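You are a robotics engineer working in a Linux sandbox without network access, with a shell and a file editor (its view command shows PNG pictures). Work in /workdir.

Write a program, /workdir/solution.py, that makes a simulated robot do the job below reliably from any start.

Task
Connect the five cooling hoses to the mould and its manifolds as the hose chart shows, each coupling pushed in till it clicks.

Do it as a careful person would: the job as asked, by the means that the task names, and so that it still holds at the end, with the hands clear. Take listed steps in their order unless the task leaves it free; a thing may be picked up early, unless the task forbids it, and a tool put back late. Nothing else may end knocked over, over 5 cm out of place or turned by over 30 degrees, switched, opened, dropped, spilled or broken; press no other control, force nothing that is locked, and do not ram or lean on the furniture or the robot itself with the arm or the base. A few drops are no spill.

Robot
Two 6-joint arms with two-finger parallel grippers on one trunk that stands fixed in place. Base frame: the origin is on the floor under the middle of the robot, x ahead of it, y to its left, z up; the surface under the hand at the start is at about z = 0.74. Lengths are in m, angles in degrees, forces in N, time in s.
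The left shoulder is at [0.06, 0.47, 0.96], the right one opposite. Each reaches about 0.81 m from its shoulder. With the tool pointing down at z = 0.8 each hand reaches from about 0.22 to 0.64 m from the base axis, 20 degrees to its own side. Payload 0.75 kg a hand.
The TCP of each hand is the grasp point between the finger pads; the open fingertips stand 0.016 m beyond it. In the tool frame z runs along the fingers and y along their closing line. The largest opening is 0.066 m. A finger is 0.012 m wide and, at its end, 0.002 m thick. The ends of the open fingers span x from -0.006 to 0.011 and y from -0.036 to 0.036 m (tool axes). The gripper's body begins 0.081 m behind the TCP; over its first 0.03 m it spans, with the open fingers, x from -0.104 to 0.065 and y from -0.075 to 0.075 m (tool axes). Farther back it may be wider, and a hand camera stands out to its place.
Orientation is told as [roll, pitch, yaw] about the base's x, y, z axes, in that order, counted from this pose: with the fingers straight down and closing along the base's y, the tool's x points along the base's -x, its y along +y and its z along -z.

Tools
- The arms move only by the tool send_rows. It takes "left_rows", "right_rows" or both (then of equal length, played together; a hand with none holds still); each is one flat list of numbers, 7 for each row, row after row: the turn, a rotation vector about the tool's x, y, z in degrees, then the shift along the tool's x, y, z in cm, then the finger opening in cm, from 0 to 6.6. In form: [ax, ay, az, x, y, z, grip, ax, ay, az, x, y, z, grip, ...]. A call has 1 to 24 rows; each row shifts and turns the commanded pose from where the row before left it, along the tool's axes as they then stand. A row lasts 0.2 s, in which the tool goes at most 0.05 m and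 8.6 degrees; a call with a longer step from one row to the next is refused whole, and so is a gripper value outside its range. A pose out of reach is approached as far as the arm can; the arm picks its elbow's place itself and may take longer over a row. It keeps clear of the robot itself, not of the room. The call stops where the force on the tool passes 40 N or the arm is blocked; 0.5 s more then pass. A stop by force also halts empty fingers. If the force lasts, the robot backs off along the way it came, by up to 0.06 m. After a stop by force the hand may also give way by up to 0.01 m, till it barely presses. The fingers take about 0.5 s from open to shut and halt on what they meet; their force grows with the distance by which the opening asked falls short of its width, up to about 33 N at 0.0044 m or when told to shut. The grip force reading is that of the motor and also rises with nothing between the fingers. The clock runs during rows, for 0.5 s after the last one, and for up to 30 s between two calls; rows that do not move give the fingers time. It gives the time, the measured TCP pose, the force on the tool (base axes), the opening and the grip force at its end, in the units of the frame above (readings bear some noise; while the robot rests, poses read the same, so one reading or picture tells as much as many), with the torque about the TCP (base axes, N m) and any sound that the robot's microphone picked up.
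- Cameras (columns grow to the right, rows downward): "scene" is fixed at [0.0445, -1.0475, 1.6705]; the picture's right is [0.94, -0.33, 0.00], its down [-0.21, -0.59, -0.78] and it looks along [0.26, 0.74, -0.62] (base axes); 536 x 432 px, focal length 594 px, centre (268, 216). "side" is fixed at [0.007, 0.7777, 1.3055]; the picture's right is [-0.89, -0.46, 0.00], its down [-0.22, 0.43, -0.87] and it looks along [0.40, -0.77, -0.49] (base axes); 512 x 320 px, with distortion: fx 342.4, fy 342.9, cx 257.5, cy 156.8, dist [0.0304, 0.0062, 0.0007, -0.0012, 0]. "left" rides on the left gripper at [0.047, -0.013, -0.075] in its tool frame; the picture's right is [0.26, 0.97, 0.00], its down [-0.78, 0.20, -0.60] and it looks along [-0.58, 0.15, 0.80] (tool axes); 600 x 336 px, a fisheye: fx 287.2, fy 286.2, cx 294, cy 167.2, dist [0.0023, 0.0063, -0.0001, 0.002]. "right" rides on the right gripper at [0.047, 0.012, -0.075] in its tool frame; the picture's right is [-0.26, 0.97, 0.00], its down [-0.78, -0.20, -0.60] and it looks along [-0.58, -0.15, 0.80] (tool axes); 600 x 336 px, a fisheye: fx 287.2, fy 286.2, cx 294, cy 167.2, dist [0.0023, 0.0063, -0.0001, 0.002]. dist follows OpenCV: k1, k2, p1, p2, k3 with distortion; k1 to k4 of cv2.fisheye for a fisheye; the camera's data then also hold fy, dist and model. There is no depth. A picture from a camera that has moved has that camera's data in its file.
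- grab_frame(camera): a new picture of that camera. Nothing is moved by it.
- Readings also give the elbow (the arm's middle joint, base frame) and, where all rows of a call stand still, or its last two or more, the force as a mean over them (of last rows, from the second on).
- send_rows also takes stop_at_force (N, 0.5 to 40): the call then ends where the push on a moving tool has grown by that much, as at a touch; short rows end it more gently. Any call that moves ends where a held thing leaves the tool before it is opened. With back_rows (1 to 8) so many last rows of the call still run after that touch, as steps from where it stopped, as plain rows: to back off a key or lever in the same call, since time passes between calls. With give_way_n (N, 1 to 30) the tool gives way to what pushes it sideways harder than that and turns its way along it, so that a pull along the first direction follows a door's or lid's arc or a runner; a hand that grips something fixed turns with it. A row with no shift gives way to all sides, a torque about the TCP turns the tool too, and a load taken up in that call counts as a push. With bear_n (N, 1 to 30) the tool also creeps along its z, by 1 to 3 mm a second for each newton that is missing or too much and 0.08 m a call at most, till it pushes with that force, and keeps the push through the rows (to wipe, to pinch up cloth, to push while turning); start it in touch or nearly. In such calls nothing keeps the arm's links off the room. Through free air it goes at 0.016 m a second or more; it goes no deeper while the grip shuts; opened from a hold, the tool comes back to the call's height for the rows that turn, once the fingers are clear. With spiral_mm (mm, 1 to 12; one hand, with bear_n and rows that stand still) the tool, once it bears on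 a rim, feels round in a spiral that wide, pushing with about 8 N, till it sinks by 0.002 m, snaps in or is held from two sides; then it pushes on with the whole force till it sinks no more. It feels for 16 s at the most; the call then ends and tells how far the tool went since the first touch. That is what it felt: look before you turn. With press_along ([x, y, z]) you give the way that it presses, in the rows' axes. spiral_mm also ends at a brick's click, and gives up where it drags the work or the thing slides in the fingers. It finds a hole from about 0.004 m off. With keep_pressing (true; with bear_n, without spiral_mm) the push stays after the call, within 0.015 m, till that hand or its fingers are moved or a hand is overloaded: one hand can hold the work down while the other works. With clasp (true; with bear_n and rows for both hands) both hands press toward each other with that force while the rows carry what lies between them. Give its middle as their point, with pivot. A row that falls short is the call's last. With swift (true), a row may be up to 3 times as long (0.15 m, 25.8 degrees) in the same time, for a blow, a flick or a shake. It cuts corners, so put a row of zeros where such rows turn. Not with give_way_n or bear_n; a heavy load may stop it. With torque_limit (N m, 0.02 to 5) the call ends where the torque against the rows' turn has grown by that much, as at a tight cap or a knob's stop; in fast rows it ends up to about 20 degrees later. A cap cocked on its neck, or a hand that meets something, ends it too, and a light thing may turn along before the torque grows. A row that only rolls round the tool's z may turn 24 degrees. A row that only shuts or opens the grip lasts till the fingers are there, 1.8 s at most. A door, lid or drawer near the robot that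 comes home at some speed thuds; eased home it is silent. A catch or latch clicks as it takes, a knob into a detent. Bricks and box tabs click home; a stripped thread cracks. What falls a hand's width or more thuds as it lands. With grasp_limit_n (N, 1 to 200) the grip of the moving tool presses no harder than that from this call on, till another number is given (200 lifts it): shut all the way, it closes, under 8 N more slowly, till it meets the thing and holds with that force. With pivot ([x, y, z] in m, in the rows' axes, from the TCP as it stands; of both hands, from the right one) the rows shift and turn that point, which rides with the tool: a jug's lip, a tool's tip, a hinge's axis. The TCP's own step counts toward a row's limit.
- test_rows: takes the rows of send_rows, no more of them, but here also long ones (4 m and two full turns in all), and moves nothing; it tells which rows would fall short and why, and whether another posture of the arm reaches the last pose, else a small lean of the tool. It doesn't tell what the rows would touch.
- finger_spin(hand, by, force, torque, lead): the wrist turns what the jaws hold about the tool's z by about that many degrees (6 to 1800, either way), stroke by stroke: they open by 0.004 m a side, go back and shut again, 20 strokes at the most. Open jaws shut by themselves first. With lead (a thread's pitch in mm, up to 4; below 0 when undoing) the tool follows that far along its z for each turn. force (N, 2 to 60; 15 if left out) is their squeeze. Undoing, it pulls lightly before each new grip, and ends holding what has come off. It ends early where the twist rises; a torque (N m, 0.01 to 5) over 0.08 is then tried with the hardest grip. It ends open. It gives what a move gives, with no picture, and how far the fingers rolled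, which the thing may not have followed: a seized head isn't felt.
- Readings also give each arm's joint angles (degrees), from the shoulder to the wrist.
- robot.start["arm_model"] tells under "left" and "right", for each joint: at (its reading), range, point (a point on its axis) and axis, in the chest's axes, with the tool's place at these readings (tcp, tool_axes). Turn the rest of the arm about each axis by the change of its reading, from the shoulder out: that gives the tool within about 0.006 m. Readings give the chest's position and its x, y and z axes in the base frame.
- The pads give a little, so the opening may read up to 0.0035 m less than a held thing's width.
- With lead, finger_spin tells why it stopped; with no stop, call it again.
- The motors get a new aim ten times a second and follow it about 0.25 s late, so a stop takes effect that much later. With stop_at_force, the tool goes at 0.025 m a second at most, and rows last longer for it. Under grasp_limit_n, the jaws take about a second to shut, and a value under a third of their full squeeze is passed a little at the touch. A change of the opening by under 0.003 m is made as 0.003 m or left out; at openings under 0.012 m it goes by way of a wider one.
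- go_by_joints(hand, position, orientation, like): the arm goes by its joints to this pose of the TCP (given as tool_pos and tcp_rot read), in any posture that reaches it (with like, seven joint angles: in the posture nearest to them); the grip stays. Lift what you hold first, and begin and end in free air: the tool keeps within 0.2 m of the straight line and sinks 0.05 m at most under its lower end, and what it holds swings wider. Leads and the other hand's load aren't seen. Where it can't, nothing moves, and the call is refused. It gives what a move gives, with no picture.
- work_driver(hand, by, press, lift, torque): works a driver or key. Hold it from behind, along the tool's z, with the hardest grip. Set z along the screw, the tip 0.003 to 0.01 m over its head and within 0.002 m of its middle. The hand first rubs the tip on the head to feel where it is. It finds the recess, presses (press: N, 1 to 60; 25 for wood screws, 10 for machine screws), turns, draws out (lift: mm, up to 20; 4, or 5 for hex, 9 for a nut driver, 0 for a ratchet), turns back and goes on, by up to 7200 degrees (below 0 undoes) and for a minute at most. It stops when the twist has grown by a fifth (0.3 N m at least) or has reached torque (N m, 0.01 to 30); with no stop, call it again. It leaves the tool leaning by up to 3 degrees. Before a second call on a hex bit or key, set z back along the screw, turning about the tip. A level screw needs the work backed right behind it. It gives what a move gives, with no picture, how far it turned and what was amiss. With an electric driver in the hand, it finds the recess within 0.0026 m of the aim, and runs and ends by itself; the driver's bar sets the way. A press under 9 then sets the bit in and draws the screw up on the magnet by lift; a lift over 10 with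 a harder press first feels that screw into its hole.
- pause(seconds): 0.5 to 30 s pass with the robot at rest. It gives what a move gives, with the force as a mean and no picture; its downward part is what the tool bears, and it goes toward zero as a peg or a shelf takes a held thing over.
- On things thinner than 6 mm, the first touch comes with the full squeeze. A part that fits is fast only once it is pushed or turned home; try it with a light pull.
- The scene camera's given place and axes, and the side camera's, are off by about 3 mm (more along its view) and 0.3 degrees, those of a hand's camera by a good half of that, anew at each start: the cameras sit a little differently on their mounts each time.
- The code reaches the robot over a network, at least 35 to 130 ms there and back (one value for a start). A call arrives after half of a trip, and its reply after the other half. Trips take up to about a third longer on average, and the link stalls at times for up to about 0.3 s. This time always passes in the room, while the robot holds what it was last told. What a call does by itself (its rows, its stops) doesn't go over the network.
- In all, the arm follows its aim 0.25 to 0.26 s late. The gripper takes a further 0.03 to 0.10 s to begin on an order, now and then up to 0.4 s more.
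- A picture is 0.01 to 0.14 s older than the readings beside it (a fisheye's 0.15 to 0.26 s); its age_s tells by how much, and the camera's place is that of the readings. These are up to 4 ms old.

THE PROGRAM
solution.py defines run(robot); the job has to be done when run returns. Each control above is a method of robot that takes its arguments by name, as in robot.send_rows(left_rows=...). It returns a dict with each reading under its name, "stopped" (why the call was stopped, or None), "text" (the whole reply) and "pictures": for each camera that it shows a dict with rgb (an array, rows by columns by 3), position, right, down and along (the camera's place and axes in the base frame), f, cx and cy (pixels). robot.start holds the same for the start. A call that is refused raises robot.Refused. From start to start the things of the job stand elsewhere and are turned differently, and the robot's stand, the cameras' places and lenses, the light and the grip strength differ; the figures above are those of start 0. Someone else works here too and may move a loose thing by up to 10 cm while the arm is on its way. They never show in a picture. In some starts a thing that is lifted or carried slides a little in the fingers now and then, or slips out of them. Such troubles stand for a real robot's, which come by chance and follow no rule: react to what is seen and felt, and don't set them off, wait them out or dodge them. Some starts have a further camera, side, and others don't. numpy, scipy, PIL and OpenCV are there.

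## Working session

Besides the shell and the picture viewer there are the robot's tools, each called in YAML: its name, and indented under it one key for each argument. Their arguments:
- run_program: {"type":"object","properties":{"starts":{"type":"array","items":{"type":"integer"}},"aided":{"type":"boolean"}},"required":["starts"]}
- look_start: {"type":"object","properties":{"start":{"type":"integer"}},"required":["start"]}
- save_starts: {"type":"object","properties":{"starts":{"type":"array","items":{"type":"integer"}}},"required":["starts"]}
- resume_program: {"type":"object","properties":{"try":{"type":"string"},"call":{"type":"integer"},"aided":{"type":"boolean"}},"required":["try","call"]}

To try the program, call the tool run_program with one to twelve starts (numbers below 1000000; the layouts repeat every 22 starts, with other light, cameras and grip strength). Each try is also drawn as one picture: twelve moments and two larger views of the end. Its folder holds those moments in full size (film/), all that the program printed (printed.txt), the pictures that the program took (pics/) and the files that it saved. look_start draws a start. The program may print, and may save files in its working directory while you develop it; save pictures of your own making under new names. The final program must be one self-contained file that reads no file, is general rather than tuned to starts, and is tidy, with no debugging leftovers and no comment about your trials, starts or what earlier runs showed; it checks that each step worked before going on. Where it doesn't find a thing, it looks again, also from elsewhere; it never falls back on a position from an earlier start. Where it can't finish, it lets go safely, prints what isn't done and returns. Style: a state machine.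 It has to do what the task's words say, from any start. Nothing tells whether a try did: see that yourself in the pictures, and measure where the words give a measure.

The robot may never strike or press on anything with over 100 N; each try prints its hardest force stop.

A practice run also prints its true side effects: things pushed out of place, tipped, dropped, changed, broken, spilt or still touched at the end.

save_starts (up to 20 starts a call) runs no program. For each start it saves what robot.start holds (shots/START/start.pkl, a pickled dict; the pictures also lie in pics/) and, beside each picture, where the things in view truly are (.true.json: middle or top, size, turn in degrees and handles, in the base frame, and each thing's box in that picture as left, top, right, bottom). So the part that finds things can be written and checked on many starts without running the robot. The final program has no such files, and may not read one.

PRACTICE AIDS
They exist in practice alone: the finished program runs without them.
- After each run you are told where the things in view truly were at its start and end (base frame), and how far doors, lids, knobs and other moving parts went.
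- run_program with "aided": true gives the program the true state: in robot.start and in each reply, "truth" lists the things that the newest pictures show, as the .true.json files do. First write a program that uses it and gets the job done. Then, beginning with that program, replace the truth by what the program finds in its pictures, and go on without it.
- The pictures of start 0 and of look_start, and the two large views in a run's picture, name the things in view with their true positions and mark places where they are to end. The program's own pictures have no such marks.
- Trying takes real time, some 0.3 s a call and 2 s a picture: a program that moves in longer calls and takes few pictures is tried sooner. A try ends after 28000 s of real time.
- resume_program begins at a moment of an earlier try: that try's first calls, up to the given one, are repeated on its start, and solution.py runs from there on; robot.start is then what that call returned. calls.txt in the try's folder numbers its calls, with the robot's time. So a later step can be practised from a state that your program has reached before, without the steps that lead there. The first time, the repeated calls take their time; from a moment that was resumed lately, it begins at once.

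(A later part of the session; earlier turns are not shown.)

```bash
cd /workdir && cat src/i_job.py
```

```text
# ---------------------------------------------------------------- the job

TRAVEL_HEIGHT, CARRY_HEIGHT, AIM_ABOVE = 0.14, 0.082, 0.0005
CATCH_DEPTH, SNUG_DEPTH = 0.0116, 0.0134
STATIONS = np.arange(-0.525, 0.56, 0.105)
MOST_SETBACKS, MOST_MOVES = 14, 32


class Presser:
    """Pushes a held coupling into its port with a given force, and keeps it straight meanwhile.

    The arm is soft across its length and must not be led too far, so a hard push also leans away from the shoulder.
    The last of the push comes from bending the wrist, while the friction in the shoulder and the elbow bears the load.
    """

    LONGEST_LEAD = 0.070

    def __init__(self, hand, held, mouth, roll):
        self.hand, self.held, self.mouth, self.roll = hand, held, mouth, roll
        self.first, self.strictness = hand.pose, 0.0
        self.play = np.clip(300 * (self.posture(mouth + 0.01 * X) - self.posture(mouth)), -1, 1) * hand.PLAY
        self.trim, self.lift, self.anchor, self.first_reading = np.zeros(6), 0.0, hand.q, len(hand.sounds)

    @property
    def clicked(self):
        return self.hand.heard("snap", self.first_reading) or self.hand.heard("click", self.first_reading)

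    def tip(self):
        """Where the coupling's tip is, from the port's mouth."""
        return self.hand.pose(self.held.at(NOSE_TIP)) - self.mouth

    def posture(self, tip):
        """The joint angles that hold the tip at this place; from press to press the coupling is set straighter."""
        R = between(self.first, presenting(self.held, tip, self.roll), self.strictness).R
        q = self.hand.calibration.joints_for(Pose(R, tip - R @ self.held.at(NOSE_TIP)), self.hand.q)
        return self.hand.q if q is None else q

    def press(self, force, bend=0.0):
        hand = self.hand
        if not bend:
            self.anchor = self.posture(self.mouth + self.tip())
            self.trim = np.clip(self.trim + 0.4 * (self.anchor - hand.q), -0.02, 0.02)
            self.strictness = min(1.0, self.strictness + 0.25)
        self.lift = np.clip(self.lift - 1500 * (self.tip()[2] - AIM_ABOVE), -6, 6)
        away = -Y if hand.side == "left" else Y
        for aside in np.arange(0, 0.8, 0.025):
            push = force * (X + aside * away - 0.12 * Z) + self.lift * (force > 0) * Z
            aim = self.anchor + self.trim + np.sign(force) * self.play + hand.lead_for(push, self.mouth)
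            if np.linalg.norm(hand.chain.pose(aim + hand.SAG).p - hand.chain.pose(self.anchor).p) < self.LONGEST_LEAD:
                break
        aim[4] -= math.radians(bend)
        stopped = hand.command([(hand.q + hand.play + aim) / 2, aim])
        note("  press %.0f/%.1f" % (force + bend, force * aside), (hand.pose(self.held.at(NOSE_TIP)) - self.mouth) * 1e3, hand.force, hand.sounds[-1], stopped or "", "b%.1f" % bend, np.degrees(np.arcsin((hand.pose.R @ self.held.axis)[1:])))  #DBG
        return stopped

    def push_home(self):
        """Pushes harder and harder till the coupling clicks, jams or takes all the force there is; then on to its stop; then eases off."""
        force = bend = 0.0
        while not self.clicked:
            reading = np.linalg.norm(self.hand.force)
            if force < 12 or force < 26 and reading < (25 if self.tip()[0] > 0.01 else 28):
                force += 4 if force < 16 and reading < 21 else 2
            elif bend < 2.3:
                bend += 0.4
            elif force < 26 and reading < 33:
                force += 1
            else:
                break
            if self.press(force, bend):
                force = 0
                break
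            if np.linalg.norm(self.tip()[1:]) > 0.004 or force > 18 and self.tip()[0] < 0.006:
                break
        if force and self.clicked:
            force = np.clip(force - 2, 17, 20)
            if not self.press(force) and np.linalg.norm(self.hand.force) < 28:
                self.press(force, 0.6)
        if force:
            self.press(force / 2)
        self.press(0)

    def stays_in(self, *pulls):
        """Pulls with these forces till the coupling gives way; tells whether it did not."""
        depth = self.tip()[0]
        for pull in pulls:
            if self.tip()[0] > 0.004:
                self.press(-pull)
        self.press(0)
        return self.tip()[0] > max(depth - 0.003, 0.004)


class Job:
    """The state machine: each state is a method that gives the next one."""

    def __init__(self, robot):
        self.robot = robot
        self.hands = [Hand(robot, side) for side in SIDES]
        self.planner = Planner(self.hands)
        self.latched, self.tried, self.not_snug, self.pushed_again, self.hoses = set(), set(), set(), set(), []
        self.move = self.hand = self.spot = self.entry = self.target = self.held = self.taken = None
        self.setbacks = self.moves_made = self.pushes = 0

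    def run(self):
        state = self.find_the_mould
        state = getattr(self, getattr(self, "resume_at", "find_the_mould"))  #DBG
        while state:
            note("--", state.__name__)  #DBG
            try:
                state = state()
            except (Trouble, self.robot.Refused, np.linalg.LinAlgError) as trouble:
                print("Setback:", trouble)
                self.setbacks += 1
                state = self.let_go if state in (self.recover, self.lay_down) else self.recover

    # Moving about and looking

    def station(self, hand, y, near=False):
        return Pose(tool_axes(0, 6, 0), [-0.15 if near else max(-0.3, hand.calibration.base(0.225 * X)[0]), y, 0.2])

    def travel(self, hand, target, grip=WIDE_OPEN):
        """Goes to the target over everything on the table, after the other hand has made room."""
        self.make_room(hand, target.p[1])
        corners = [pose.shifted(max(0.0, TRAVEL_HEIGHT - pose.p[2]) * Z) for pose in (hand.pose, target)]
        hand.go(*corners, target, grip=grip, pace=0.045)

    def make_room(self, hand, y):
        other = self.hands[hand is self.hands[0]]
        outward = 1 if other.side == "left" else -1
        if (other.pose.p[1] - y) * outward < 0.34:
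            other.go(other.pose.shifted(max(0.0, TRAVEL_HEIGHT - other.pose.p[2]) * Z), self.station(other, y + 0.4 * outward), pace=0.045)

    def look_from(self, places, pose_at):
        """Views from these places along the table, each taken by the nearer hand that reaches it."""
        middle, views = self.hands[0].calibration.base(np.array([0.3, 0, 1]))[1], []
        takers = {y: min((hand for hand in self.hands if hand.ease_of(pose_at(hand, y)) > 2),
                         key=lambda hand: (y > middle) != (hand.side == "left"), default=None) for y in places}
        for hand in sorted(self.hands, key=lambda hand: abs(hand.pose.p[1] - middle)):
            own = sorted(y for y in places if takers[y] is hand)
            nearer_end = own and abs(own[-1] - hand.pose.p[1]) < abs(own[0] - hand.pose.p[1])
            for y in own[::-1] if nearer_end else own:
                self.travel(hand, pose_at(hand, y))
                views.append(hand.look())
        return views

    def near_station(self, hand, y):
        return self.station(hand, y, near=True)

    def read_table(self, views):
        """Finds the couplings and the hoses between them. Tells whether all were found beyond doubt."""
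        plugged = [coupling_in(port, PORT_COLOUR[port]) for port in sorted(self.latched)]
        loose, hoses, sure = loose_couplings(views, plugged), [], True
        note("loose", " ".join("%s(%.0f,%.0f,%.0f|%.0f|%.2f)" % (c.colour[:3], *c.middle * 1e3, math.degrees(math.atan2(c.axis[1], c.axis[0])), c.score) for c in loose))  #DBG
        for colour, pairs in CHART.items():
            for port in itertools.chain(*pairs):
                depth = seated_depth(views, port) if port not in self.latched and port in self.tried else None
                if depth is not None:
                    plugged.append(coupling_in(port, colour, depth))
                    loose = [c for c in loose if np.linalg.norm(c.middle - plugged[-1].middle) > 0.012]
            ends = [c for c in plugged + loose if c.colour == colour][:2 * len(pairs) + 1]
            found, margin = trace_hoses(views, ends, len(pairs))
            note("  ", colour, "%.1f" % margin, ["%.1f" % hose.score for hose in found])  #DBG
            hoses, sure = hoses + found, sure and len(found) == len(pairs) and margin > 5
        self.hoses = hoses
        snapshot(self, views, loose + plugged)  #DBG
        for end in loose:
            if end.middle[2] < 0.0125:
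                end.middle[2], end.axis = LYING_HEIGHT, unit(end.axis * (1, 1, 0))
        return sure

    def sighted(self, expected):
        """The coupling as the working hand's camera now shows it."""
        view, lying, shifts = self.hand.look(), expected.middle[2] < 0.0125, np.arange(-0.012, 0.0121, 0.0015)
        near = [np.r_[x, y, 0, turn * np.cross(Z, expected.axis)] for x, y, turn in combinations_of(shifts, shifts, np.arange(-0.2, 0.21, 0.1))]
        spread = np.diag([0.003, 0.003, 0.0008 if lying else 0.002, 0.08, 0.08, 0.03 if lying else 0.06]) ** 2
        seen = max((guess.fitted([view], spread, (9, 6, 4, 3, 2)) for guess in (expected, likeliest(view, expected, np.array(near)))),
                   key=lambda fit: fit.agree)
        score = likeness(view, seen.middle[None], seen.axis[None])[0][COLOURS.index(seen.colour), 0]
        note("  seen", (seen.middle - expected.middle) * 1e3, seen.agree, "%.2f" % score, view.agree)  #DBG
        if seen.agree < 12 or score < (0.55 if seen.agree < 20 else 0.45):
            raise Trouble("the coupling is no longer where it lay")
        if lying:
            seen.middle[2], seen.axis = LYING_HEIGHT, unit(seen.axis * (1, 1, 0))
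        return seen

    def measure_held(self):
        """Finds the coupling between the fingers, where it may have slid."""
        view = view_of_the_grip(self.hand.look(), self.hand.calibration.mount)
        held, match, slid = found_in_grip(view, self.taken)
        note("  held", held.middle * 1e3, held.axis, "%.1f" % match, "SLID" * int(slid))  #DBG
        if match < 7 or not self.hand.holds_coupling():
            raise Trouble("the coupling does not show between the fingers")
        self.held, self.taken = held, held if slid else self.taken

    def tip_offset(self):
        return self.hand.pose(self.held.at(NOSE_TIP)) - port_mouth(self.move.port)

    def before_port(self, gap):
        return presenting(self.held, port_mouth(self.move.port) + AIM_ABOVE * Z - gap * X, self.move.roll)

    def way_over_to(self, goal):
        """Poses that take the held coupling up, clear of the mould and over to the goal."""
        def above(pose, gap):
            nose = pose(self.held.at(NOSE_TIP))
            return pose.shifted(max(0.0, CARRY_HEIGHT - nose[2]) * Z + min(0.0, -gap - nose[0]) * X * (abs(nose[1]) < 0.32))

        start = self.hand.pose
        lifted = above(start, 0.03)
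        back = start.shifted((lifted.p - start.p) * X)
        clear = lifted.shifted(min(0.0, -0.04 - lifted(self.held.at(NOSE_TIP))[0]) * X)
        return back, lifted, clear, above(goal, 0.04), goal

    # States

    def find_the_mould(self):
        for hand in self.hands:
            view = View(self.robot.start["pictures"][hand.side], hand.side, hand.opening)
            mount = camera_mount(view, hand.reported.inverse() @ view.reported)
            hand.calibration = Calibration(hand.chain, find_mould(view), mount, 0.015)
            hand.calibration.moved_to(hand.q)
            hand.calibration.locate(view, hand.q)
            hand.white = mat_colour(view)
        for hand in self.hands:
            outward, sightings = 1 if hand.side == "left" else -1, 0
            for y, yaw in ((0.2, 15), (0.42, 40), (0.3, 25), (0.1, 10), (0.15, 30)):
                if sightings < 2:
                    self.travel(hand, Pose(tool_axes(0, -5, -yaw * outward), [-0.18, y * outward, 0.15]))
                    sightings += hand.look().located
            note(hand.side, sightings)  #DBG
            if not sightings:
                print("The mould was not found.")
                return self.finish
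        return self.survey

    def survey(self):
        """Looks over the part of the table where work is left; where something is missing, looks again from nearer."""
        if len(self.latched) == len(PORT_Y) or any(hand.heard("pop") for hand in self.hands):
            return self.inspect
        places = [PORT_Y[port] for port in PORT_Y if port not in self.latched]
        places += [y for hose in self.hoses if {end.port for end in hose.ends} - self.latched for y in hose.path[:, 1]]
        wanted = (STATIONS > min(places) - 0.1) & (STATIONS < max(places) + 0.1) | (len(self.hoses) < 5)
        far_off = {round(end.middle[1], 1) for hose in self.hoses for end in hose.ends if end.port is None and end.middle[0] > -0.025}
        views = self.look_from(STATIONS[wanted], self.station) + self.look_from(far_off, self.near_station)
        if not self.read_table(views):
            views += self.look_from(STATIONS[~wanted], self.station) + self.look_from(STATIONS[:-1] + 0.05, self.near_station)
            self.read_table(views)
        return self.choose

    def choose(self):
        if self.setbacks >= MOST_SETBACKS or self.moves_made >= MOST_MOVES:
            return self.finish
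        self.moves_made += 1
        seated = [(hose, end) for hose in self.hoses for end in hose.ends if end.port and end.port not in self.latched]
        moves = [move for hose, end in seated for move in self.planner.ways(hose, end, [end.port], things_round(self.hoses, end)).values()
                 if move.roll is not None]
        for move in moves or self.planner.moves(self.hoses, self.latched | {end.port for _, end in seated}):
            self.spot = self.planner.spot_for(move, self.hoses) if move.roll is None else None
            if self.spot or move.roll is not None:
                self.move, self.hand = move, move.hand
                note("move", move.hand.side, move.end.colour, move.end.middle * 1e3, move.port, vars(move.grip), "roll", move.roll, "cost %.2f" % move.cost, self.spot and self.spot.middle * 1e3)  #DBG
                return self.approach
        self.move = None
        raise Trouble("no coupling is seen that can be taken")

    def approach(self):
        """Brings the open fingers over the coupling. Where hoses hang near it, the fingers go down shut and then part them."""
        hand, grip, coupling = self.hand, self.move.grip, self.move.end
        self.make_room(hand, PORT_Y[self.move.port])
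        self.entry = self.planner.way_in(self.move, self.hoses)
        if self.entry is None:
            self.travel(hand, grip.pose(coupling).shifted(0.06 * Z), grip.opening)
            self.target = self.sighted(coupling)
            hand.go(grip.pose(self.target).shifted(0.024 * Z), pace=0.02)
            return self.pick
        self.target = coupling
        over = grip.pose(coupling).shifted(np.interp(coupling.middle[0], (-0.15, -0.1), (0.021, 0.027)) * Z)
        self.travel(hand, over.shifted(self.entry + 0.04 * Z), 0)
        for height in (0.015, 0.0):
            hand.settle(PINCH, over(PINCH) + self.entry + height * Z)
            note("  lower", self.entry * 1e3, (hand.pose(PINCH) - over(PINCH) - self.entry) * 1e3, hand.force)  #DBG
        if np.linalg.norm(self.entry) > 0.004:
            hand.go(over.shifted(self.entry / 2 + 0.003 * Z), pace=0.01)
            note("  entry", (hand.pose(PINCH) - over(PINCH) - self.entry / 2) * 1e3, hand.force)  #DBG
            hand.go(over, pace=0.01)
            note("  entry", (hand.pose(PINCH) - over(PINCH)) * 1e3, hand.force)  #DBG
            hand.settle(PINCH, over(PINCH))
        hand.set_grip(grip.opening)
        note("  opened", (hand.pose(PINCH) - over(PINCH)) * 1e3, hand.force)  #DBG
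        return self.pick

    def pick(self):
        """Lowers the fingers round the coupling and shuts them; from under a hose it is drawn out the way the fingers came."""
        hand, grip, coupling = self.hand, self.move.grip, self.sighted(self.target)
        goal = grip.pose(coupling)
        if self.entry is not None:
            hand.settle(PINCH, goal(PINCH) + 0.016 * Z)
            note("  settled", (hand.pose(PINCH) - goal(PINCH)) * 1e3, hand.force)  #DBG
        for height in (0.012, 0.004, 0.0):
            borne = hand.force[2]
            stopped = hand.creep(hand.pose(PINCH), goal(PINCH) + height * Z, -Z)
            note("  down", (hand.pose(PINCH) - goal(PINCH)) * 1e3, hand.force)  #DBG
            if stopped or (hand.pose(PINCH) - goal(PINCH))[2] > 0.017:
                break
            if height < 0.01 and hand.force[2] > max(borne + 6, 10):
                hand.go(hand.pose.shifted(0.0005 * Z))
                break
        short = (hand.pose(PINCH) - goal(PINCH))[2]
        if short > 0.009:
            raise Trouble("something keeps the fingers from the coupling")
        if hand.set_grip(0):
            hand.set_grip(0)
        note("  shut", hand.opening, (hand.pose(PINCH) - goal(PINCH)) * 1e3)  #DBG
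        if not hand.holds_coupling():
            raise Trouble("the fingers did not close on one coupling")
        held = coupling.moved(hand.pose.inverse())
        self.held = self.taken = Coupling(held.colour, held.middle * (1, 0, 1), held.axis * (1, 0, 1))
        self.pushes = 0
        if self.entry is not None:
            hand.go(hand.pose.shifted(0.008 * Z), hand.pose.shifted(self.entry + 0.012 * Z), pace=0.012)
        if short > 0.0045 and not self.move.end.port:
            self.spot = self.planner.spot_for(self.move, self.hoses)
        note("  taken", self.held.middle * 1e3, self.held.axis)  #DBG
        return self.push if self.move.end.port else self.lay_down if self.spot else self.carry

    def carry(self):
        self.hand.go(*self.way_over_to(self.before_port(0.038)), pace=0.025)
        return self.aim

    def aim(self):
        """Brings the coupling's tip into the port's mouth. Friction and the hose's pull hold the hand off its aim; that is made up for."""
        hand, mouth, allowance = self.hand, port_mouth(self.move.port) + AIM_ABOVE * Z, np.zeros(3)

        def miss():
            return (self.tip_offset() - AIM_ABOVE * Z) * (0, 1, 1)

        def creep_to(gap):
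            if hand.creep(hand.pose(self.held.at(NOSE_TIP)), mouth - gap * X, X):
                raise Trouble("the coupling met something before its port")
            note("  tip", self.tip_offset() * 1e3)  #DBG

        self.measure_held()
        for tolerance in np.linspace(0.0015, 0.0027, 6):
            if hand.ease_of(self.before_port(-HOME_DEPTH)) < 2:
                raise Trouble("the coupling has turned too far in the fingers")
            hand.go(*(self.before_port(gap).shifted(allowance) for gap in (0.035, 0.022)), pace=0.012)
            note("  tip", self.tip_offset() * 1e3, hand.pose.R @ self.held.axis)  #DBG
            if np.linalg.norm(miss()) < 0.006:
                for gap in (0.015, 0.01, 0.006, 0.0035):
                    creep_to(gap)
                    if gap in (0.015, 0.006):
                        self.measure_held()
                if np.linalg.norm(miss()) < tolerance:
                    creep_to(0.001)
                    creep_to(-0.001)
                    return self.push
            allowance = np.clip(allowance - 0.8 * miss(), -0.02, 0.02)
        raise Trouble("the coupling cannot be brought before its port")

    def push(self):
        """Pushes the coupling in till it clicks and tries it with a light pull. With no click, it is drawn out for a new try."""
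        hand, port, seated = self.hand, self.move.port, self.move.end.port and not self.pushes
        presser = Presser(hand, self.held, port_mouth(port), self.move.roll)
        self.tried.add(port)
        self.pushes += 1
        if not seated:
            hand.play = presser.play
        presser.push_home()
        if not hand.holds_coupling():
            raise Trouble("the coupling slipped from the fingers")
        if presser.clicked or seated and port in self.not_snug:
            if presser.stays_in(6):
                self.latched.add(port)
                self.pushed_again |= {port} if seated else set()
                return self.let_go
        elif presser.stays_in(6, 10, 14, 18, 22):
            self.held = None
            raise Trouble("the coupling sticks in its port, but no click was heard")
        hand.go(hand.pose.shifted(-0.025 * X), pace=0.01)
        if self.pushes == 3:
            raise Trouble("the coupling did not click")
        self.taken = self.held
        return self.aim

    def lay_down(self):
        goal = presenting(self.held, self.spot.at(NOSE_TIP) + 0.002 * Z, self.move.grip.roll, self.spot.axis)
        self.hand.go(*self.way_over_to(goal)[:-1], goal.shifted(0.03 * Z), pace=0.025)
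        self.measure_held()
        goal = presenting(self.held, self.spot.at(NOSE_TIP) + 0.002 * Z, self.move.grip.roll, self.spot.axis)
        self.hand.go(goal, pace=0.01)
        return self.let_go

    def let_go(self):
        self.held = None
        for hand in self.hands:
            if hand.pose.p[2] < 0.1 or hand.grip == 0:
                hand.set_grip(0.028)
                try:
                    hand.go(hand.pose.shifted(0.05 * Z - 0.01 * X), pace=0.02)
                except Trouble as trouble:
                    print("Setback:", trouble)
        return self.survey if self.setbacks < MOST_SETBACKS else self.finish

    def recover(self):
        """Notes what went wrong, so that the next try differs, and finds a place for a coupling that is still held."""
        if self.move:
            self.planner.setbacks.append((self.move.end.middle, self.hand.side, self.move.grip.lean))
        if self.held and self.hand.holds_coupling():
            self.spot = self.planner.spot_for(self.move, self.hoses)
            if self.spot:
                return self.lay_down
        return self.let_go

    def inspect(self):
        """Looks at the latched couplings from close by to see that they are still home; at a doubtful one from two more sides."""
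        def close_by(_, y):
            return Pose(tool_axes(0, -5, 0), [-0.12, y, 0.13])

        def doubtful():
            depths = {port: seated_depth(views, port) or 0.0 for port in sorted(self.latched)}
            return {port: depth for port, depth in depths.items() if depth < (CATCH_DEPTH if port in self.pushed_again else SNUG_DEPTH)}

        places = [y for y in (-0.2385, -0.09, 0.0, 0.09, 0.2385) if any(abs(PORT_Y[port] - y) < 0.03 for port in self.latched)]
        views = self.look_from(places, close_by)
        views += self.look_from({PORT_Y[port] + aside for port in doubtful() for aside in (-0.02, 0.02)}, close_by)
        short = doubtful()
        self.latched -= set(short)
        self.not_snug = {port for port, depth in short.items() if depth >= CATCH_DEPTH}
        for hand in self.hands:
            hand.sounds.clear()
        return self.finish if len(self.latched) == len(PORT_Y) else self.survey

    def finish(self):
        for hand, y in zip(self.hands, (0.3, -0.3)):
            try:
                self.travel(hand, self.station(hand, y))
            except (Trouble, self.robot.Refused) as trouble:
                print("Setback:", trouble)
        missing = [port for port in PORT_Y if port not in self.latched]
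        print("Not connected: ports " + ", ".join(missing) if missing else "All five hoses are connected.")


def run(robot):
    Job(robot).run()
```

```bash
cd /workdir && cat nt.sh && grep -n "Setback\|move " runs/039_start163/notes.txt | cut -c1-260; cat runs/039_start163/printed.txt | tail -5 | cut -c1-200
```

```text
awk -F'[][]' -v a=$2 -v b=$3 '$2>=a && $2<=b' /workdir/runs/$1/notes.txt | cut -c1-${W:-170} | grep -v "   \(blue\|black\|red\) \|-- \(choose\|carry\)"; echo
11:[34] move left black [-103.8   69.2    8. ] 2 {'lean': 25, 'roll': 0, 'place': -0.006, 'opening': 0.034} roll 0 cost 0.06 None
59:[94] move right red [ -92.6 -217.3    8. ] D {'lean': 17, 'roll': 0, 'place': -0.006, 'opening': 0.034} roll 0 cost 0.15 None
105:[152] move left blue [-105.6  249.5    8. ] B {'lean': 9, 'roll': 0, 'place': -0.006, 'opening': 0.034} roll 0 cost 0.26 None
153:[212] move right red [ -64.  -101.5    8. ] 6 {'lean': 25, 'roll': 0, 'place': -0.006, 'opening': 0.034} roll 0 cost 0.40 None
197:[268] move left blue [-107.9  112.1    8. ] 3 {'lean': 17, 'roll': 0, 'place': -0.006, 'opening': 0.034} roll 0 cost 0.52 None
244:[327] move left blue [-96.1 295.1   8. ] 1 {'lean': 9, 'roll': 0, 'place': -0.006, 'opening': 0.034} roll 0 cost 0.28 None
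289:[386] move left blue [-86.2 338.6   8. ] A {'lean': 9, 'roll': 0, 'place': -0.006, 'opening': 0.034} roll 0 cost 0.26 None
337:[444] move right black [-88.5 -53.8   8. ] 5 {'lean': 25, 'roll': 0, 'place': -0.006, 'opening': 0.034} roll 0 cost 1.16 None
382:[494] move right red [ -60.1 -338.3    8. ] 4 {'lean': 17, 'roll': 0, 'place': -0.006, 'opening': 0.034} roll 16 cost 1.76 None
448:[556] PRINT Setback: the coupling has turned too far in the fingers
461:[573] move right red [-104.6 -300.6    8. ] 4 {'lean': 31, 'roll': 0, 'place': -0.006, 'opening': 0.034} roll 8 cost 1.80 None
535:[643] PRINT Setback: the coupling has turned too far in the fingers
548:[658] move right red [ -74.8 -198.1    8. ] 4 {'lean': 25, 'roll': 0, 'place': -0.006, 'opening': 0.0235} roll 16 cost 1.80 None
592:[699] move right red [ -89.6 -234.7    8. ] C {'lean': 25, 'roll': 0, 'place': -0.006, 'opening': 0.034} roll 0 cost 0.34 None
[556] Setback: the coupling has turned too far in the fingers
[643] Setback: the coupling has turned too far in the fingers
[756] All five hoses are connected.
real 567 s
```

```bash
cd /workdir && cat src/h_plan.py
```

```text
# ---------------------------------------------------------------- choosing the next move

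CHART = {"blue": (("A", "1"), ("B", "3")), "black": (("2", "5"),), "red": (("4", "C"), ("6", "D"))}
PORT_COLOUR = {port: colour for colour, pairs in CHART.items() for pair in pairs for port in pair}
PARTNER = {a: b for pairs in CHART.values() for pair in pairs for a, b in (pair, pair[::-1])}
PINCH = np.array([0.0035, 0, 0.0115])


def frame_along(axis):
    across = unit(np.cross(Z, axis))
    return np.array([axis, across, np.cross(axis, across)]).T


class Grip:
    """A way to take a coupling: how far the tool leans back and aside (degrees), where it pinches, how wide it opens."""

    def __init__(self, lean=25, roll=0, place=-0.006, opening=0.034):
        self.lean, self.roll, self.place, self.opening = lean, roll, place, opening

    def pose(self, coupling):
        R = frame_along(coupling.axis) @ rotation(math.radians(self.roll) * X) @ tool_axes(0, -self.lean, 0)
        return Pose(R, coupling.at(self.place) - 0.001 * Z - R @ PINCH)

    def held(self, colour):
        coupling = Coupling(colour, np.zeros(3), X)
        return coupling.moved(self.pose(coupling).inverse())


def presenting(held, tip, roll, way=X):
    """The tool's pose that points the held coupling this way, with its tip at this place."""
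    across = unit(Y - (Y @ held.axis) * held.axis)
    R = frame_along(way) @ rotation(math.radians(roll) * X) @ np.array([held.axis, across, np.cross(held.axis, across)])
    return Pose(R, tip - R @ held.at(NOSE_TIP))


def finely(path, count=3):
    marks = np.linspace(0, len(path) - 1, count * (len(path) - 1) + 1)
    return np.stack([np.interp(marks, np.arange(len(path)), column) for column in path.T], 1)


def beads(points, radius):
    return np.c_[points, np.full(len(points), radius)]


def coupling_beads(coupling):
    return np.concatenate([beads(coupling.at(np.arange(-0.012, 0.01, 0.004)), SLEEVE_RADIUS),
                           beads(coupling.at(np.array([-0.024, -0.02, -0.016, 0.014, 0.018, 0.022])), FERRULE_RADIUS)])


def hindrance(grip, coupling, others):
    """How much other things, given as beads, are in the way of the grip; 1 or more may well spoil it.

    What a port holds is firm; a hose that hangs above the coupling can be pushed aside.
    """
    others = others[np.linalg.norm(others[:, :2] - coupling.middle[:2], axis=1) < 0.09]
    if not len(others):
        return 0.0
    x, y, z = grip.pose(coupling).inverse()(others[:, :3]).T
    radius, behind, beyond = others[:, 3], np.maximum(FINGER_END - z, 0), np.maximum(z - FINGER_END, 0)
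    firm = np.clip((others[:, 0] + 0.08) / 0.03, 0, 1) * (others[:, 2] > PORT_HEIGHT - 0.012)
    off = np.maximum(np.maximum(FINGER_FRONT + 0.47 * -behind - x, x - FINGER_BACK - FINGER_BACK_EDGE[0] * behind), 0)
    past_tip = np.maximum(np.abs(y) - grip.opening / 2 - FINGER_THICKNESS, 0)
    past_side = np.maximum(past_tip - 0.35 * behind, 0)
    caught = np.clip((radius + 0.003 - np.sqrt(off ** 2 + past_tip ** 2 + beyond ** 2)) / 0.005, 0, 1.5)
    pushed = np.maximum(radius + 0.001 + 0.001 * firm - np.sqrt(off ** 2 + past_side ** 2 + beyond ** 2), 0) / 0.012
    caught *= np.interp(others[:, 2] - coupling.middle[2], (0.012, 0.022), (1.0, 0.35))
    return float(caught.max() + (pushed * (np.where(radius > HOSE_RADIUS, 1.0, 0.3) + 4 * firm)).max())


def meets_mould(pose, opening):
    """Whether the fingers would touch the mould or a manifold, or the gripper's body these or what sticks out of their ports."""
    fingers = [(x, side * (opening / 2 + FINGER_THICKNESS + 0.42 * behind), FINGER_END - behind) for side in (1, -1)
               for behind in np.arange(0, 0.091, 0.015) for x in (FINGER_FRONT - 0.36 * behind, FINGER_BACK + 0.21 * behind)]
    body = combinations_of(np.linspace(-0.104, 0.065, 14), np.linspace(-0.075, 0.075, 11), [-0.081])

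    def within(points, front, top):
        x, y, z = pose(points).T
        return bool(np.any((np.abs(y) < MANIFOLD_Y + MANIFOLD_HALF_WIDTH + 0.004) & (z < top + 0.005) & (x > front - 0.003)))

    return within(np.r_[fingers, body], 0, MOULD_TOP) or within(body, -0.048, PORT_HEIGHT + SLEEVE_RADIUS)


def hose_between(a, b):
    """Roughly the curve of a hose whose ends are these couplings."""
    share = np.linspace(0, 1, 37)[:, None]
    for handle in np.arange(0.03, 0.3, 0.01):
        points = a.at(TAIL), a.at(TAIL - handle), b.at(TAIL - handle), b.at(TAIL)
        path = sum(weight * share ** k * (1 - share) ** (3 - k) * points[k] for k, weight in enumerate((1, 3, 3, 1)))
        if np.linalg.norm(np.diff(path, axis=0), axis=1).sum() > HOSE_LENGTH:
            break
    return finely(path)


def covering(path, coupling):
    """How much a hose along this path would be in the way of the coupling, from 0 to 1."""
    nearest = np.linalg.norm(path[:, None, :2] - coupling.at(np.array([-0.02, -0.006, 0.008]))[:, :2], axis=-1).min()
    return float(np.clip((0.036 - nearest) / 0.022, 0, 1))


def beneath(port, coupling):
    """How much a coupling plugged into this port would bar the fingers from this loose one, from 0 to 1."""
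    x, y, _ = coupling.at(-0.006)
    return float(np.clip((0.044 - abs(y - PORT_Y[port])) / 0.01, 0, 1) * np.clip((x + 0.09) / 0.025, 0, 1))


def things_round(hoses, end):
    """Beads for all couplings and hoses, but for this coupling and the start of its hose."""
    return np.concatenate([coupling_beads(other) for hose in hoses for other in hose.ends if other is not end] +
                          [beads(finely(hose.path_from(end)[4:] if end in hose.ends else hose.path), HOSE_RADIUS) for hose in hoses])


class Move:
    """A hand takes a hose's end with a grip, bound for a port. With no roll for that port it only lays it down on the way."""

    def __init__(self, cost, hose, end, port, hand, grip, roll):
        self.cost, self.hose, self.end, self.port, self.hand, self.grip, self.roll = cost, hose, end, port, hand, grip, roll


class Planner:
    """Chooses which loose coupling goes to which port next, by which hand and with which grip."""

    LEANS = (25, 17, 9, 31, 0)

    def __init__(self, hands):
        self.hands, self.approaches, self.setbacks = hands, {}, []

    def approach(self, hand, port, lean):
        """The cost of pushing into the port with this lean, and the best roll for it; far aside of its shoulder an arm is soft."""
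        key = hand.side, port, lean
        if key not in self.approaches:
            held, sign, options = Grip(lean).held("blue"), -1 if hand.side == "left" else 1, [(np.inf, None)]
            lever = abs(hand.calibration.base.inverse()(port_mouth(port))[1] - hand.chain.points[0][1])
            for roll in (0, 8, 16, 24) if lever < 0.53 and lean > 0 else ():
                ease = hand.ease_of(*(presenting(held, port_mouth(port) + depth * X, sign * roll) for depth in (0.02, -0.04)))
                if ease > 6:
                    options.append((6 * max(0.0, lever - 0.38) + 0.02 * roll + 0.03 * max(0, 22 - ease), sign * roll))
            self.approaches[key] = min(options)
        return self.approaches[key]

    def grips(self, hand, coupling, others):
        """For each lean that the hand can reach, the best grip and its cost."""
        sign = -1 if hand.side == "left" else 1
        for lean in self.LEANS:
            for roll in (0, 8 * sign):
                plain = Grip(lean, roll).pose(coupling)
                ease = hand.ease_of(plain, plain.shifted(0.07 * Z))
                if ease > 6:
                    options = [Grip(lean, roll, place, opening) for place in (-0.006, -0.010, -0.002) for opening in (0.034, 0.028, 0.0235)]
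                    costs = {grip: 1.5 * hindrance(grip, coupling, others) + 30 * (0.034 - grip.opening) + 22 * abs(grip.place + 0.006)
                             for grip in options if not meets_mould(grip.pose(coupling), grip.opening)}
                    if costs:
                        grip = min(costs, key=costs.get)
                        yield costs[grip] + 0.02 * abs(lean - 22) + 0.03 * abs(roll) + 0.03 * max(0, 15 - ease), grip
                    break

    def ways(self, hose, end, ports, others):
        """The cheapest move of this end toward each of the ports."""
        best = {}
        for hand in self.hands:
            for cost, grip in self.grips(hand, end, others):
                cost += sum(0.3 + 0.4 * (side == hand.side) + 0.3 * (lean == grip.lean)
                            for place, side, lean in self.setbacks if np.linalg.norm(place - end.middle) < 0.02)
                for port in ports:
                    further, roll = self.approach(hand, port, grip.lean)
                    move = Move(cost + (2.0 if roll is None else further), hose, end, port, hand, grip, roll)
                    best[port] = min(best.get(port, move), move, key=lambda m: m.cost)
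        return best

    @staticmethod
    def way_in(move, hoses):
        """Where hoses hang near the move's coupling: how far off it the shut fingers best go down between them. Else None."""
        end, others = move.end, things_round(hoses, move.end)
        hanging = others[others[:, 2] > end.middle[2] + 0.01, :2]
        body, behind, ahead = end.at(np.arange(-0.02, 0.026, 0.005)), move.hose.path_from(end)[6], port_mouth(move.port) - 0.05 * X
        shut = Grip(move.grip.lean, move.grip.roll, move.grip.place, 0.0)

        def nearness(points, near, far):
            return np.interp(np.linalg.norm(points[:, None, :2] - hanging, axis=-1).min(initial=1.0), (near, far), (1, 0))

        def cost(offset):
            there = end.plus(np.r_[offset, 0, 0, 0])
            pinch = there.at(shut.place)
            crossings = 0.6 * nearness(np.linspace(behind, pinch, 60), 0.002, 0.004) + 0.25 * nearness(np.linspace(pinch, ahead, 120), 0.002, 0.004)
            return 3 * nearness(pinch[None], 0.008, 0.016) + 0.7 * nearness(body + offset, 0.008, 0.018) + crossings + \
                12 * np.linalg.norm(offset) + hindrance(shut, there, others) + 9 * meets_mould(shut.pose(there), 0.0)

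        if end.port or not nearness(body, 0.0, 0.03):
            return None
        offsets = sorted(combinations_of(np.arange(-0.04, 0.021, 0.01), np.arange(-0.048, 0.049, 0.008), [0]), key=cost)
        return next((offset for offset in offsets if move.hand.ease_of(shut.pose(end).shifted(offset + 0.02 * Z)) > 3), None)

    def spot_for(self, move, hoses):
        """A free place for the move's coupling from which it can be taken straight to its port, or None."""
        end, mate = move.end, move.hose.mate_of(move.end)
        rest = [hose for hose in hoses if hose is not move.hose]
        others = np.concatenate([coupling_beads(mate), *([things_round(rest, end)] if rest else [])])
        side, spots = 1 if move.hose.turning(end) > 0 else -1, []
        for x, y, yaw in itertools.product((-0.07, -0.1, -0.13), np.arange(-0.45, 0.451, 0.025), np.radians((0, 25, -25))):
            spot = Coupling(end.colour, (x, y, LYING_HEIGHT), rotation(yaw * Z) @ X)
            span = spot.at(TAIL) - mate.at(TAIL)
            cost = hindrance(Grip(), spot, others) + 1.5 * sum(covering(hose.path, spot) for hose in rest) + 0.5 * abs(yaw)
            cost += 2 * np.linalg.norm(spot.middle - end.middle) + 15 * max(0.0, 0.07 - side * span[1])
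            spots.append((cost + (40 if mate.port else 8) * max(0.0, np.linalg.norm(span) - 0.24), len(spots), spot))
        best = (np.inf, None)
        for cost, _, spot in sorted(spots)[:150]:
            pose = move.grip.pose(spot)
            if cost < best[0] and move.hand.ease_of(pose, pose.shifted(0.07 * Z)) > 6:
                onward = self.ways(move.hose, spot, [move.port], others).get(move.port)
                if onward and onward.roll is not None and cost + 0.5 * onward.cost < best[0]:
                    best = cost + 0.5 * onward.cost, spot
        return best[1]

    def moves(self, hoses, taken):
        """The possible next moves, in the order of their cost together with that of the best way on."""
        loose = [(hose, end) for hose in hoses for end in hose.ends if end.port is None]
        ways = [self.ways(hose, end, [port for port in PORT_Y if PORT_COLOUR[port] == end.colour and port not in taken], things_round(hoses, end))
                for hose, end in loose]
        covers = {}

        def step_cost(placed, k, port):
            hose, end = loose[k]
            mate = hose.mate_of(end)
            other = mate.port or next((p for j, p in placed if loose[j][1] is mate), None)
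            used = {*taken, *(p for _, p in placed)}
            if port in used or PORT_COLOUR[port] != end.colour or (PARTNER[port] != other if other else PARTNER[port] in used):
                return None
            if (k, port, other) not in covers:
                path = hose_between(coupling_in(port, end.colour), coupling_in(other, end.colour) if other else mate)
                covers[k, port, other] = [(1.7 * covering(path[:60] if c is mate else path, c) + 2.5 * beneath(port, c)) * (c is not end) for _, c in loose]
            done = {j for j, _ in placed}
            cost = sum(cover for j, cover in enumerate(covers[k, port, other]) if j not in done)
            cost += 6 * np.linalg.norm(port_mouth(port) - end.middle) ** 2
            if not other:
                left = PORT_Y[port] > PORT_Y[PARTNER[port]]
                cost += 2.5 * (left != (hose.turning(end) > 0))
                cost += 2.0 * np.clip(((mate.at(TAIL)[1] - PORT_Y[port]) * (1 if left else -1) + 0.07) / 0.14, 0, 2)
                cost += 6 * max(0.0, np.linalg.norm(coupling_in(port, end.colour).at(TAIL) - mate.at(TAIL)) - 0.3)
                cost += 0.2 * sum(PORT_COLOUR[p] == end.colour and PARTNER[p] not in used for p in used)
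            if placed:
                return cost + (0.3 * min(ways[k][port].cost, 2.5) if port in ways[k] else 2.0)
            return cost + ways[k][port].cost if port in ways[k] else None

        plans = [(0.0, ())]
        for _ in loose:
            longer = {}
            for total, placed in plans:
                for k, port in itertools.product(set(range(len(loose))) - {j for j, _ in placed}, PORT_Y):
                    cost = step_cost(placed, k, port)
                    if cost is not None:
                        plan = placed + ((k, port),)
                        key = plan[0], frozenset(plan)
                        longer[key] = min(longer.get(key, (np.inf,)), (total + cost, plan))
            plans = sorted(longer.values())[:600]
        if plans: note("plan %.2f" % plans[0][0], " ".join("%s(%.0f,%.0f)>%s" % (loose[k][1].colour[:3], *loose[k][1].middle[:2] * 1e3, p) for k, p in plans[0][1]))  #DBG
        return [ways[k][port] for k, port in dict.fromkeys(plan[0] for _, plan in plans if plan)]
```

```bash
cd /workdir && cat src/g_hand.py
```

```text
# ---------------------------------------------------------------- moving a hand

JOINT_RANGE = np.radians([(-170, -90, 24, -150, 12, -170), (170, 67, 160, 150, 122, 170)])
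WIDE_OPEN = 0.066


class Trouble(Exception):
    """A step did not work out; the job goes on from a safe state."""


def between(a, b, share):
    return a.plus(share * b.minus(a))


class Hand:
    """One arm with its gripper and camera. All poses are true poses in the mould's frame.

    A joint starts to turn only when its command leads it by its friction's play, so every move is sent with that lead.
    """

    PLAY = np.radians([0.13, 0.77, 0.40, 0.13, 0.21, 0.15])
    SAG = np.radians([0.0, -0.38, 0.15, 0.0, 0.0, 0.0])
    STIFFNESS = np.array([62.0, 300.0, 277.0, 70.0, 200.0, 50.0])

    def __init__(self, robot, side):
        self.robot, self.side = robot, side
        self.chain, self.sounds = Chain(robot.start, side), []
        self.read(robot.start)
        self.play = -self.SAG
        self.grip = WIDE_OPEN
        self.calibration = None
        self.white = None

    def read(self, reply):
        side = self.side
        self.reported = Pose(tool_axes(*reply[side + "_tcp_rot"]), reply[side + "_tool_pos"])
        angles = np.radians(np.array(reply[side + "_joint angles"])[JOINTS])
        solved = self.chain.solve(self.reported, angles)
        self.q = angles if solved is None or np.abs(solved - angles).max() > 0.02 else solved
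        self.opening, self.force = reply[side + "_opening"], np.array(reply.get(side + "_mean force", reply[side + "_ft_force"]))
        self.sounds.append(str(reply.get("heard") or ""))

    def heard(self, word, since=0):
        """Whether such a sound came with one of this hand's readings from that one on."""
        return any(word in sound for sound in self.sounds[since:])

    @property
    def pose(self):
        return self.calibration.tool(self.q)

    def look(self):
        """Takes a picture, and corrects the hand's pose by it."""
        view = View(self.robot.grab_frame(camera=self.side)["pictures"][self.side], self.side, self.opening, self.white)
        self.calibration.moved_to(self.q)
        view.located = self.calibration.locate(view, self.q)
        return view

    def joints_at(self, pose):
        """The joint angles of the arm's usual posture at this pose, or None."""
        place = self.calibration.base.inverse() @ pose
        toward = place.p - self.chain.points[0]
        swing = -math.atan2(toward[1], toward[0])
        turn = math.remainder(swing + math.atan2(-place.R[1, 0], -place.R[0, 0]), math.tau)
        return self.calibration.joints_for(pose, np.array([swing, 0.5, 1.3, 0, 1.2, turn]))

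    def ease_of(self, *poses):
        """How far, in degrees, the joints stay from their limits at these poses; below zero one is out of reach."""
        return min(-1.0 if q is None else math.degrees(min((q - JOINT_RANGE[0]).min(), (JOINT_RANGE[1] - q).min()))
                   for q in map(self.joints_at, poses))

    def reaching(self, place, q):
        """The joint angles q with the shoulder's and the elbow's changed so that the TCP is at this place."""
        q = q.copy()
        for _ in range(4):
            tool, axes, points = self.chain.links(q)
            slope = self.calibration.base.R @ np.cross(axes[:3], tool.p - points[:3]).T
            miss = place - self.calibration.tool(q).p
            q[:3] += np.clip(np.linalg.solve(slope.T @ slope + 1e-5 * np.eye(3), slope.T @ miss), -0.3, 0.3)
        return np.clip(q, *JOINT_RANGE)

    def way_through(self, targets, pace):
        """Joint angles for each row: the TCP goes straight from target to target, gently at both ends, and the wrist turns evenly."""
        postures = [self.joints_at(target) for target in targets]
        if any(q is None for q in postures) or self.ease_of(targets[-1]) < 0:
            raise Trouble("a pose is out of the %s arm's reach" % self.side)
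        corners = np.c_[[pose.p for pose in (self.pose, *targets)], np.clip([self.q, *postures], *JOINT_RANGE)]
        gaps = np.diff(corners, axis=0)
        lengths = np.maximum(np.linalg.norm(gaps[:, :3], axis=1), np.abs(gaps[:, 6:]).max(1) / 4) / pace
        marks = np.cumsum([0, *lengths + 1e-6])
        speeds = [0.5, 0.25, 0.1]
        while sum(speeds) < marks[-1]:
            speeds.insert(min(1, len(speeds) - 3), 1.0 if len(speeds) > 3 else 0.5)
        steps = np.array([np.interp(np.cumsum(speeds) / sum(speeds) * marks[-1], marks, column) for column in corners.T]).T
        return [self.reaching(step[:3], step[3:]) for step in steps]

    def go(self, *targets, grip=None, pace=0.032):
        """Moves through the targets; an early stop is a Trouble."""
        self.grip = self.grip if grip is None else grip
        q, play, aims = self.q, self.play, []
        for goal in self.way_through(targets, pace):
            q, play = goal, np.clip(play + 12 * (goal - q), -self.PLAY, self.PLAY)
            aims.append(goal + play)
        stopped = self.command(aims)
        self.play = np.clip(self.play, -self.PLAY, self.PLAY)
        if stopped:
            raise Trouble("the %s hand was %s" % (self.side, stopped))

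    def creep(self, point, goal, way):
        """Takes a point that rides with the hand on to the goal along the way, steering it only gently."""
        gap = goal - point
        forward = max(gap @ way, 0.001)
        aside = 0.6 * (gap - (gap @ way) * way)
        shift = forward * way + aside * min(1.0, 0.6 * forward / (np.linalg.norm(aside) + 1e-9))
        count = max(2, math.ceil(forward / 0.005))
        before, play = self.q, self.play
        aim = self.chain.solve(self.chain.pose(before + self.SAG + play) @ Pose(np.eye(3), self.pose.R.T @ shift), before)
        stopped = self.send([np.r_[0, 0, 0, 100 * self.pose.R.T @ shift / count]] * count)
        self.play = np.zeros(6) if stopped or aim is None else aim - self.SAG - self.q
        return stopped

    def settle(self, point, goal):
        """Brings a point of the tool to the goal, even where a hose holds the hand back."""
        for _ in range(3):
            gap = goal - self.pose(point)
            if np.linalg.norm(gap) > 0.0025 and self.creep(self.pose(point), goal, unit(gap)):
                raise Trouble("something firm is in the %s hand's way" % self.side)

    def lead_for(self, force, point):
        """How far the joints' commands must lead them for the hand to push with this force at this point."""
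        _, axes, points = self.chain.links(self.q)
        to_base = self.chain.pose(self.q) @ self.pose.inverse()
        return (np.cross(to_base(point) - points, to_base.R @ force) * axes).sum(1) / self.STIFFNESS

    def command(self, aims):
        """Sends the rows that take the joints' commands through the aims."""
        aim, rows, reached = self.chain.pose(self.q + self.SAG + self.play), [], []
        for goal in aims:
            last, aim = aim, self.chain.pose(goal + self.SAG)
            gap = aim.minus(last)
            count = int(max(np.linalg.norm(gap[:3]) / 0.048, np.linalg.norm(gap[3:]) / 0.145)) + 1
            for k in range(count):
                axes = between(last, aim, k / count).R.T
                rows.append(np.r_[np.degrees(axes @ gap[3:]), 100 * axes @ gap[:3]] / count)
                reached.append(goal)
        for k in range(0, len(rows), 23):
            stopped = self.send(rows[k:k + 23] + [np.zeros(6)] * (k + 23 >= len(rows)))
            self.play = np.zeros(6) if stopped else reached[min(k + 22, len(rows) - 1)] - self.q
            if stopped:
                return stopped
        return None

    def send(self, rows):
        flat = [float(number) for row in rows for number in (*row, 100 * self.grip)]
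        reply = self.robot.send_rows(**{self.side + "_rows": flat})
        self.read(reply)
        return reply["stopped"]

    def set_grip(self, grip):
        self.grip = grip
        return self.send([np.zeros(6)] * 3)

    def holds_coupling(self):
        return self.grip == 0 and 0.0115 < self.opening < 0.0175
```

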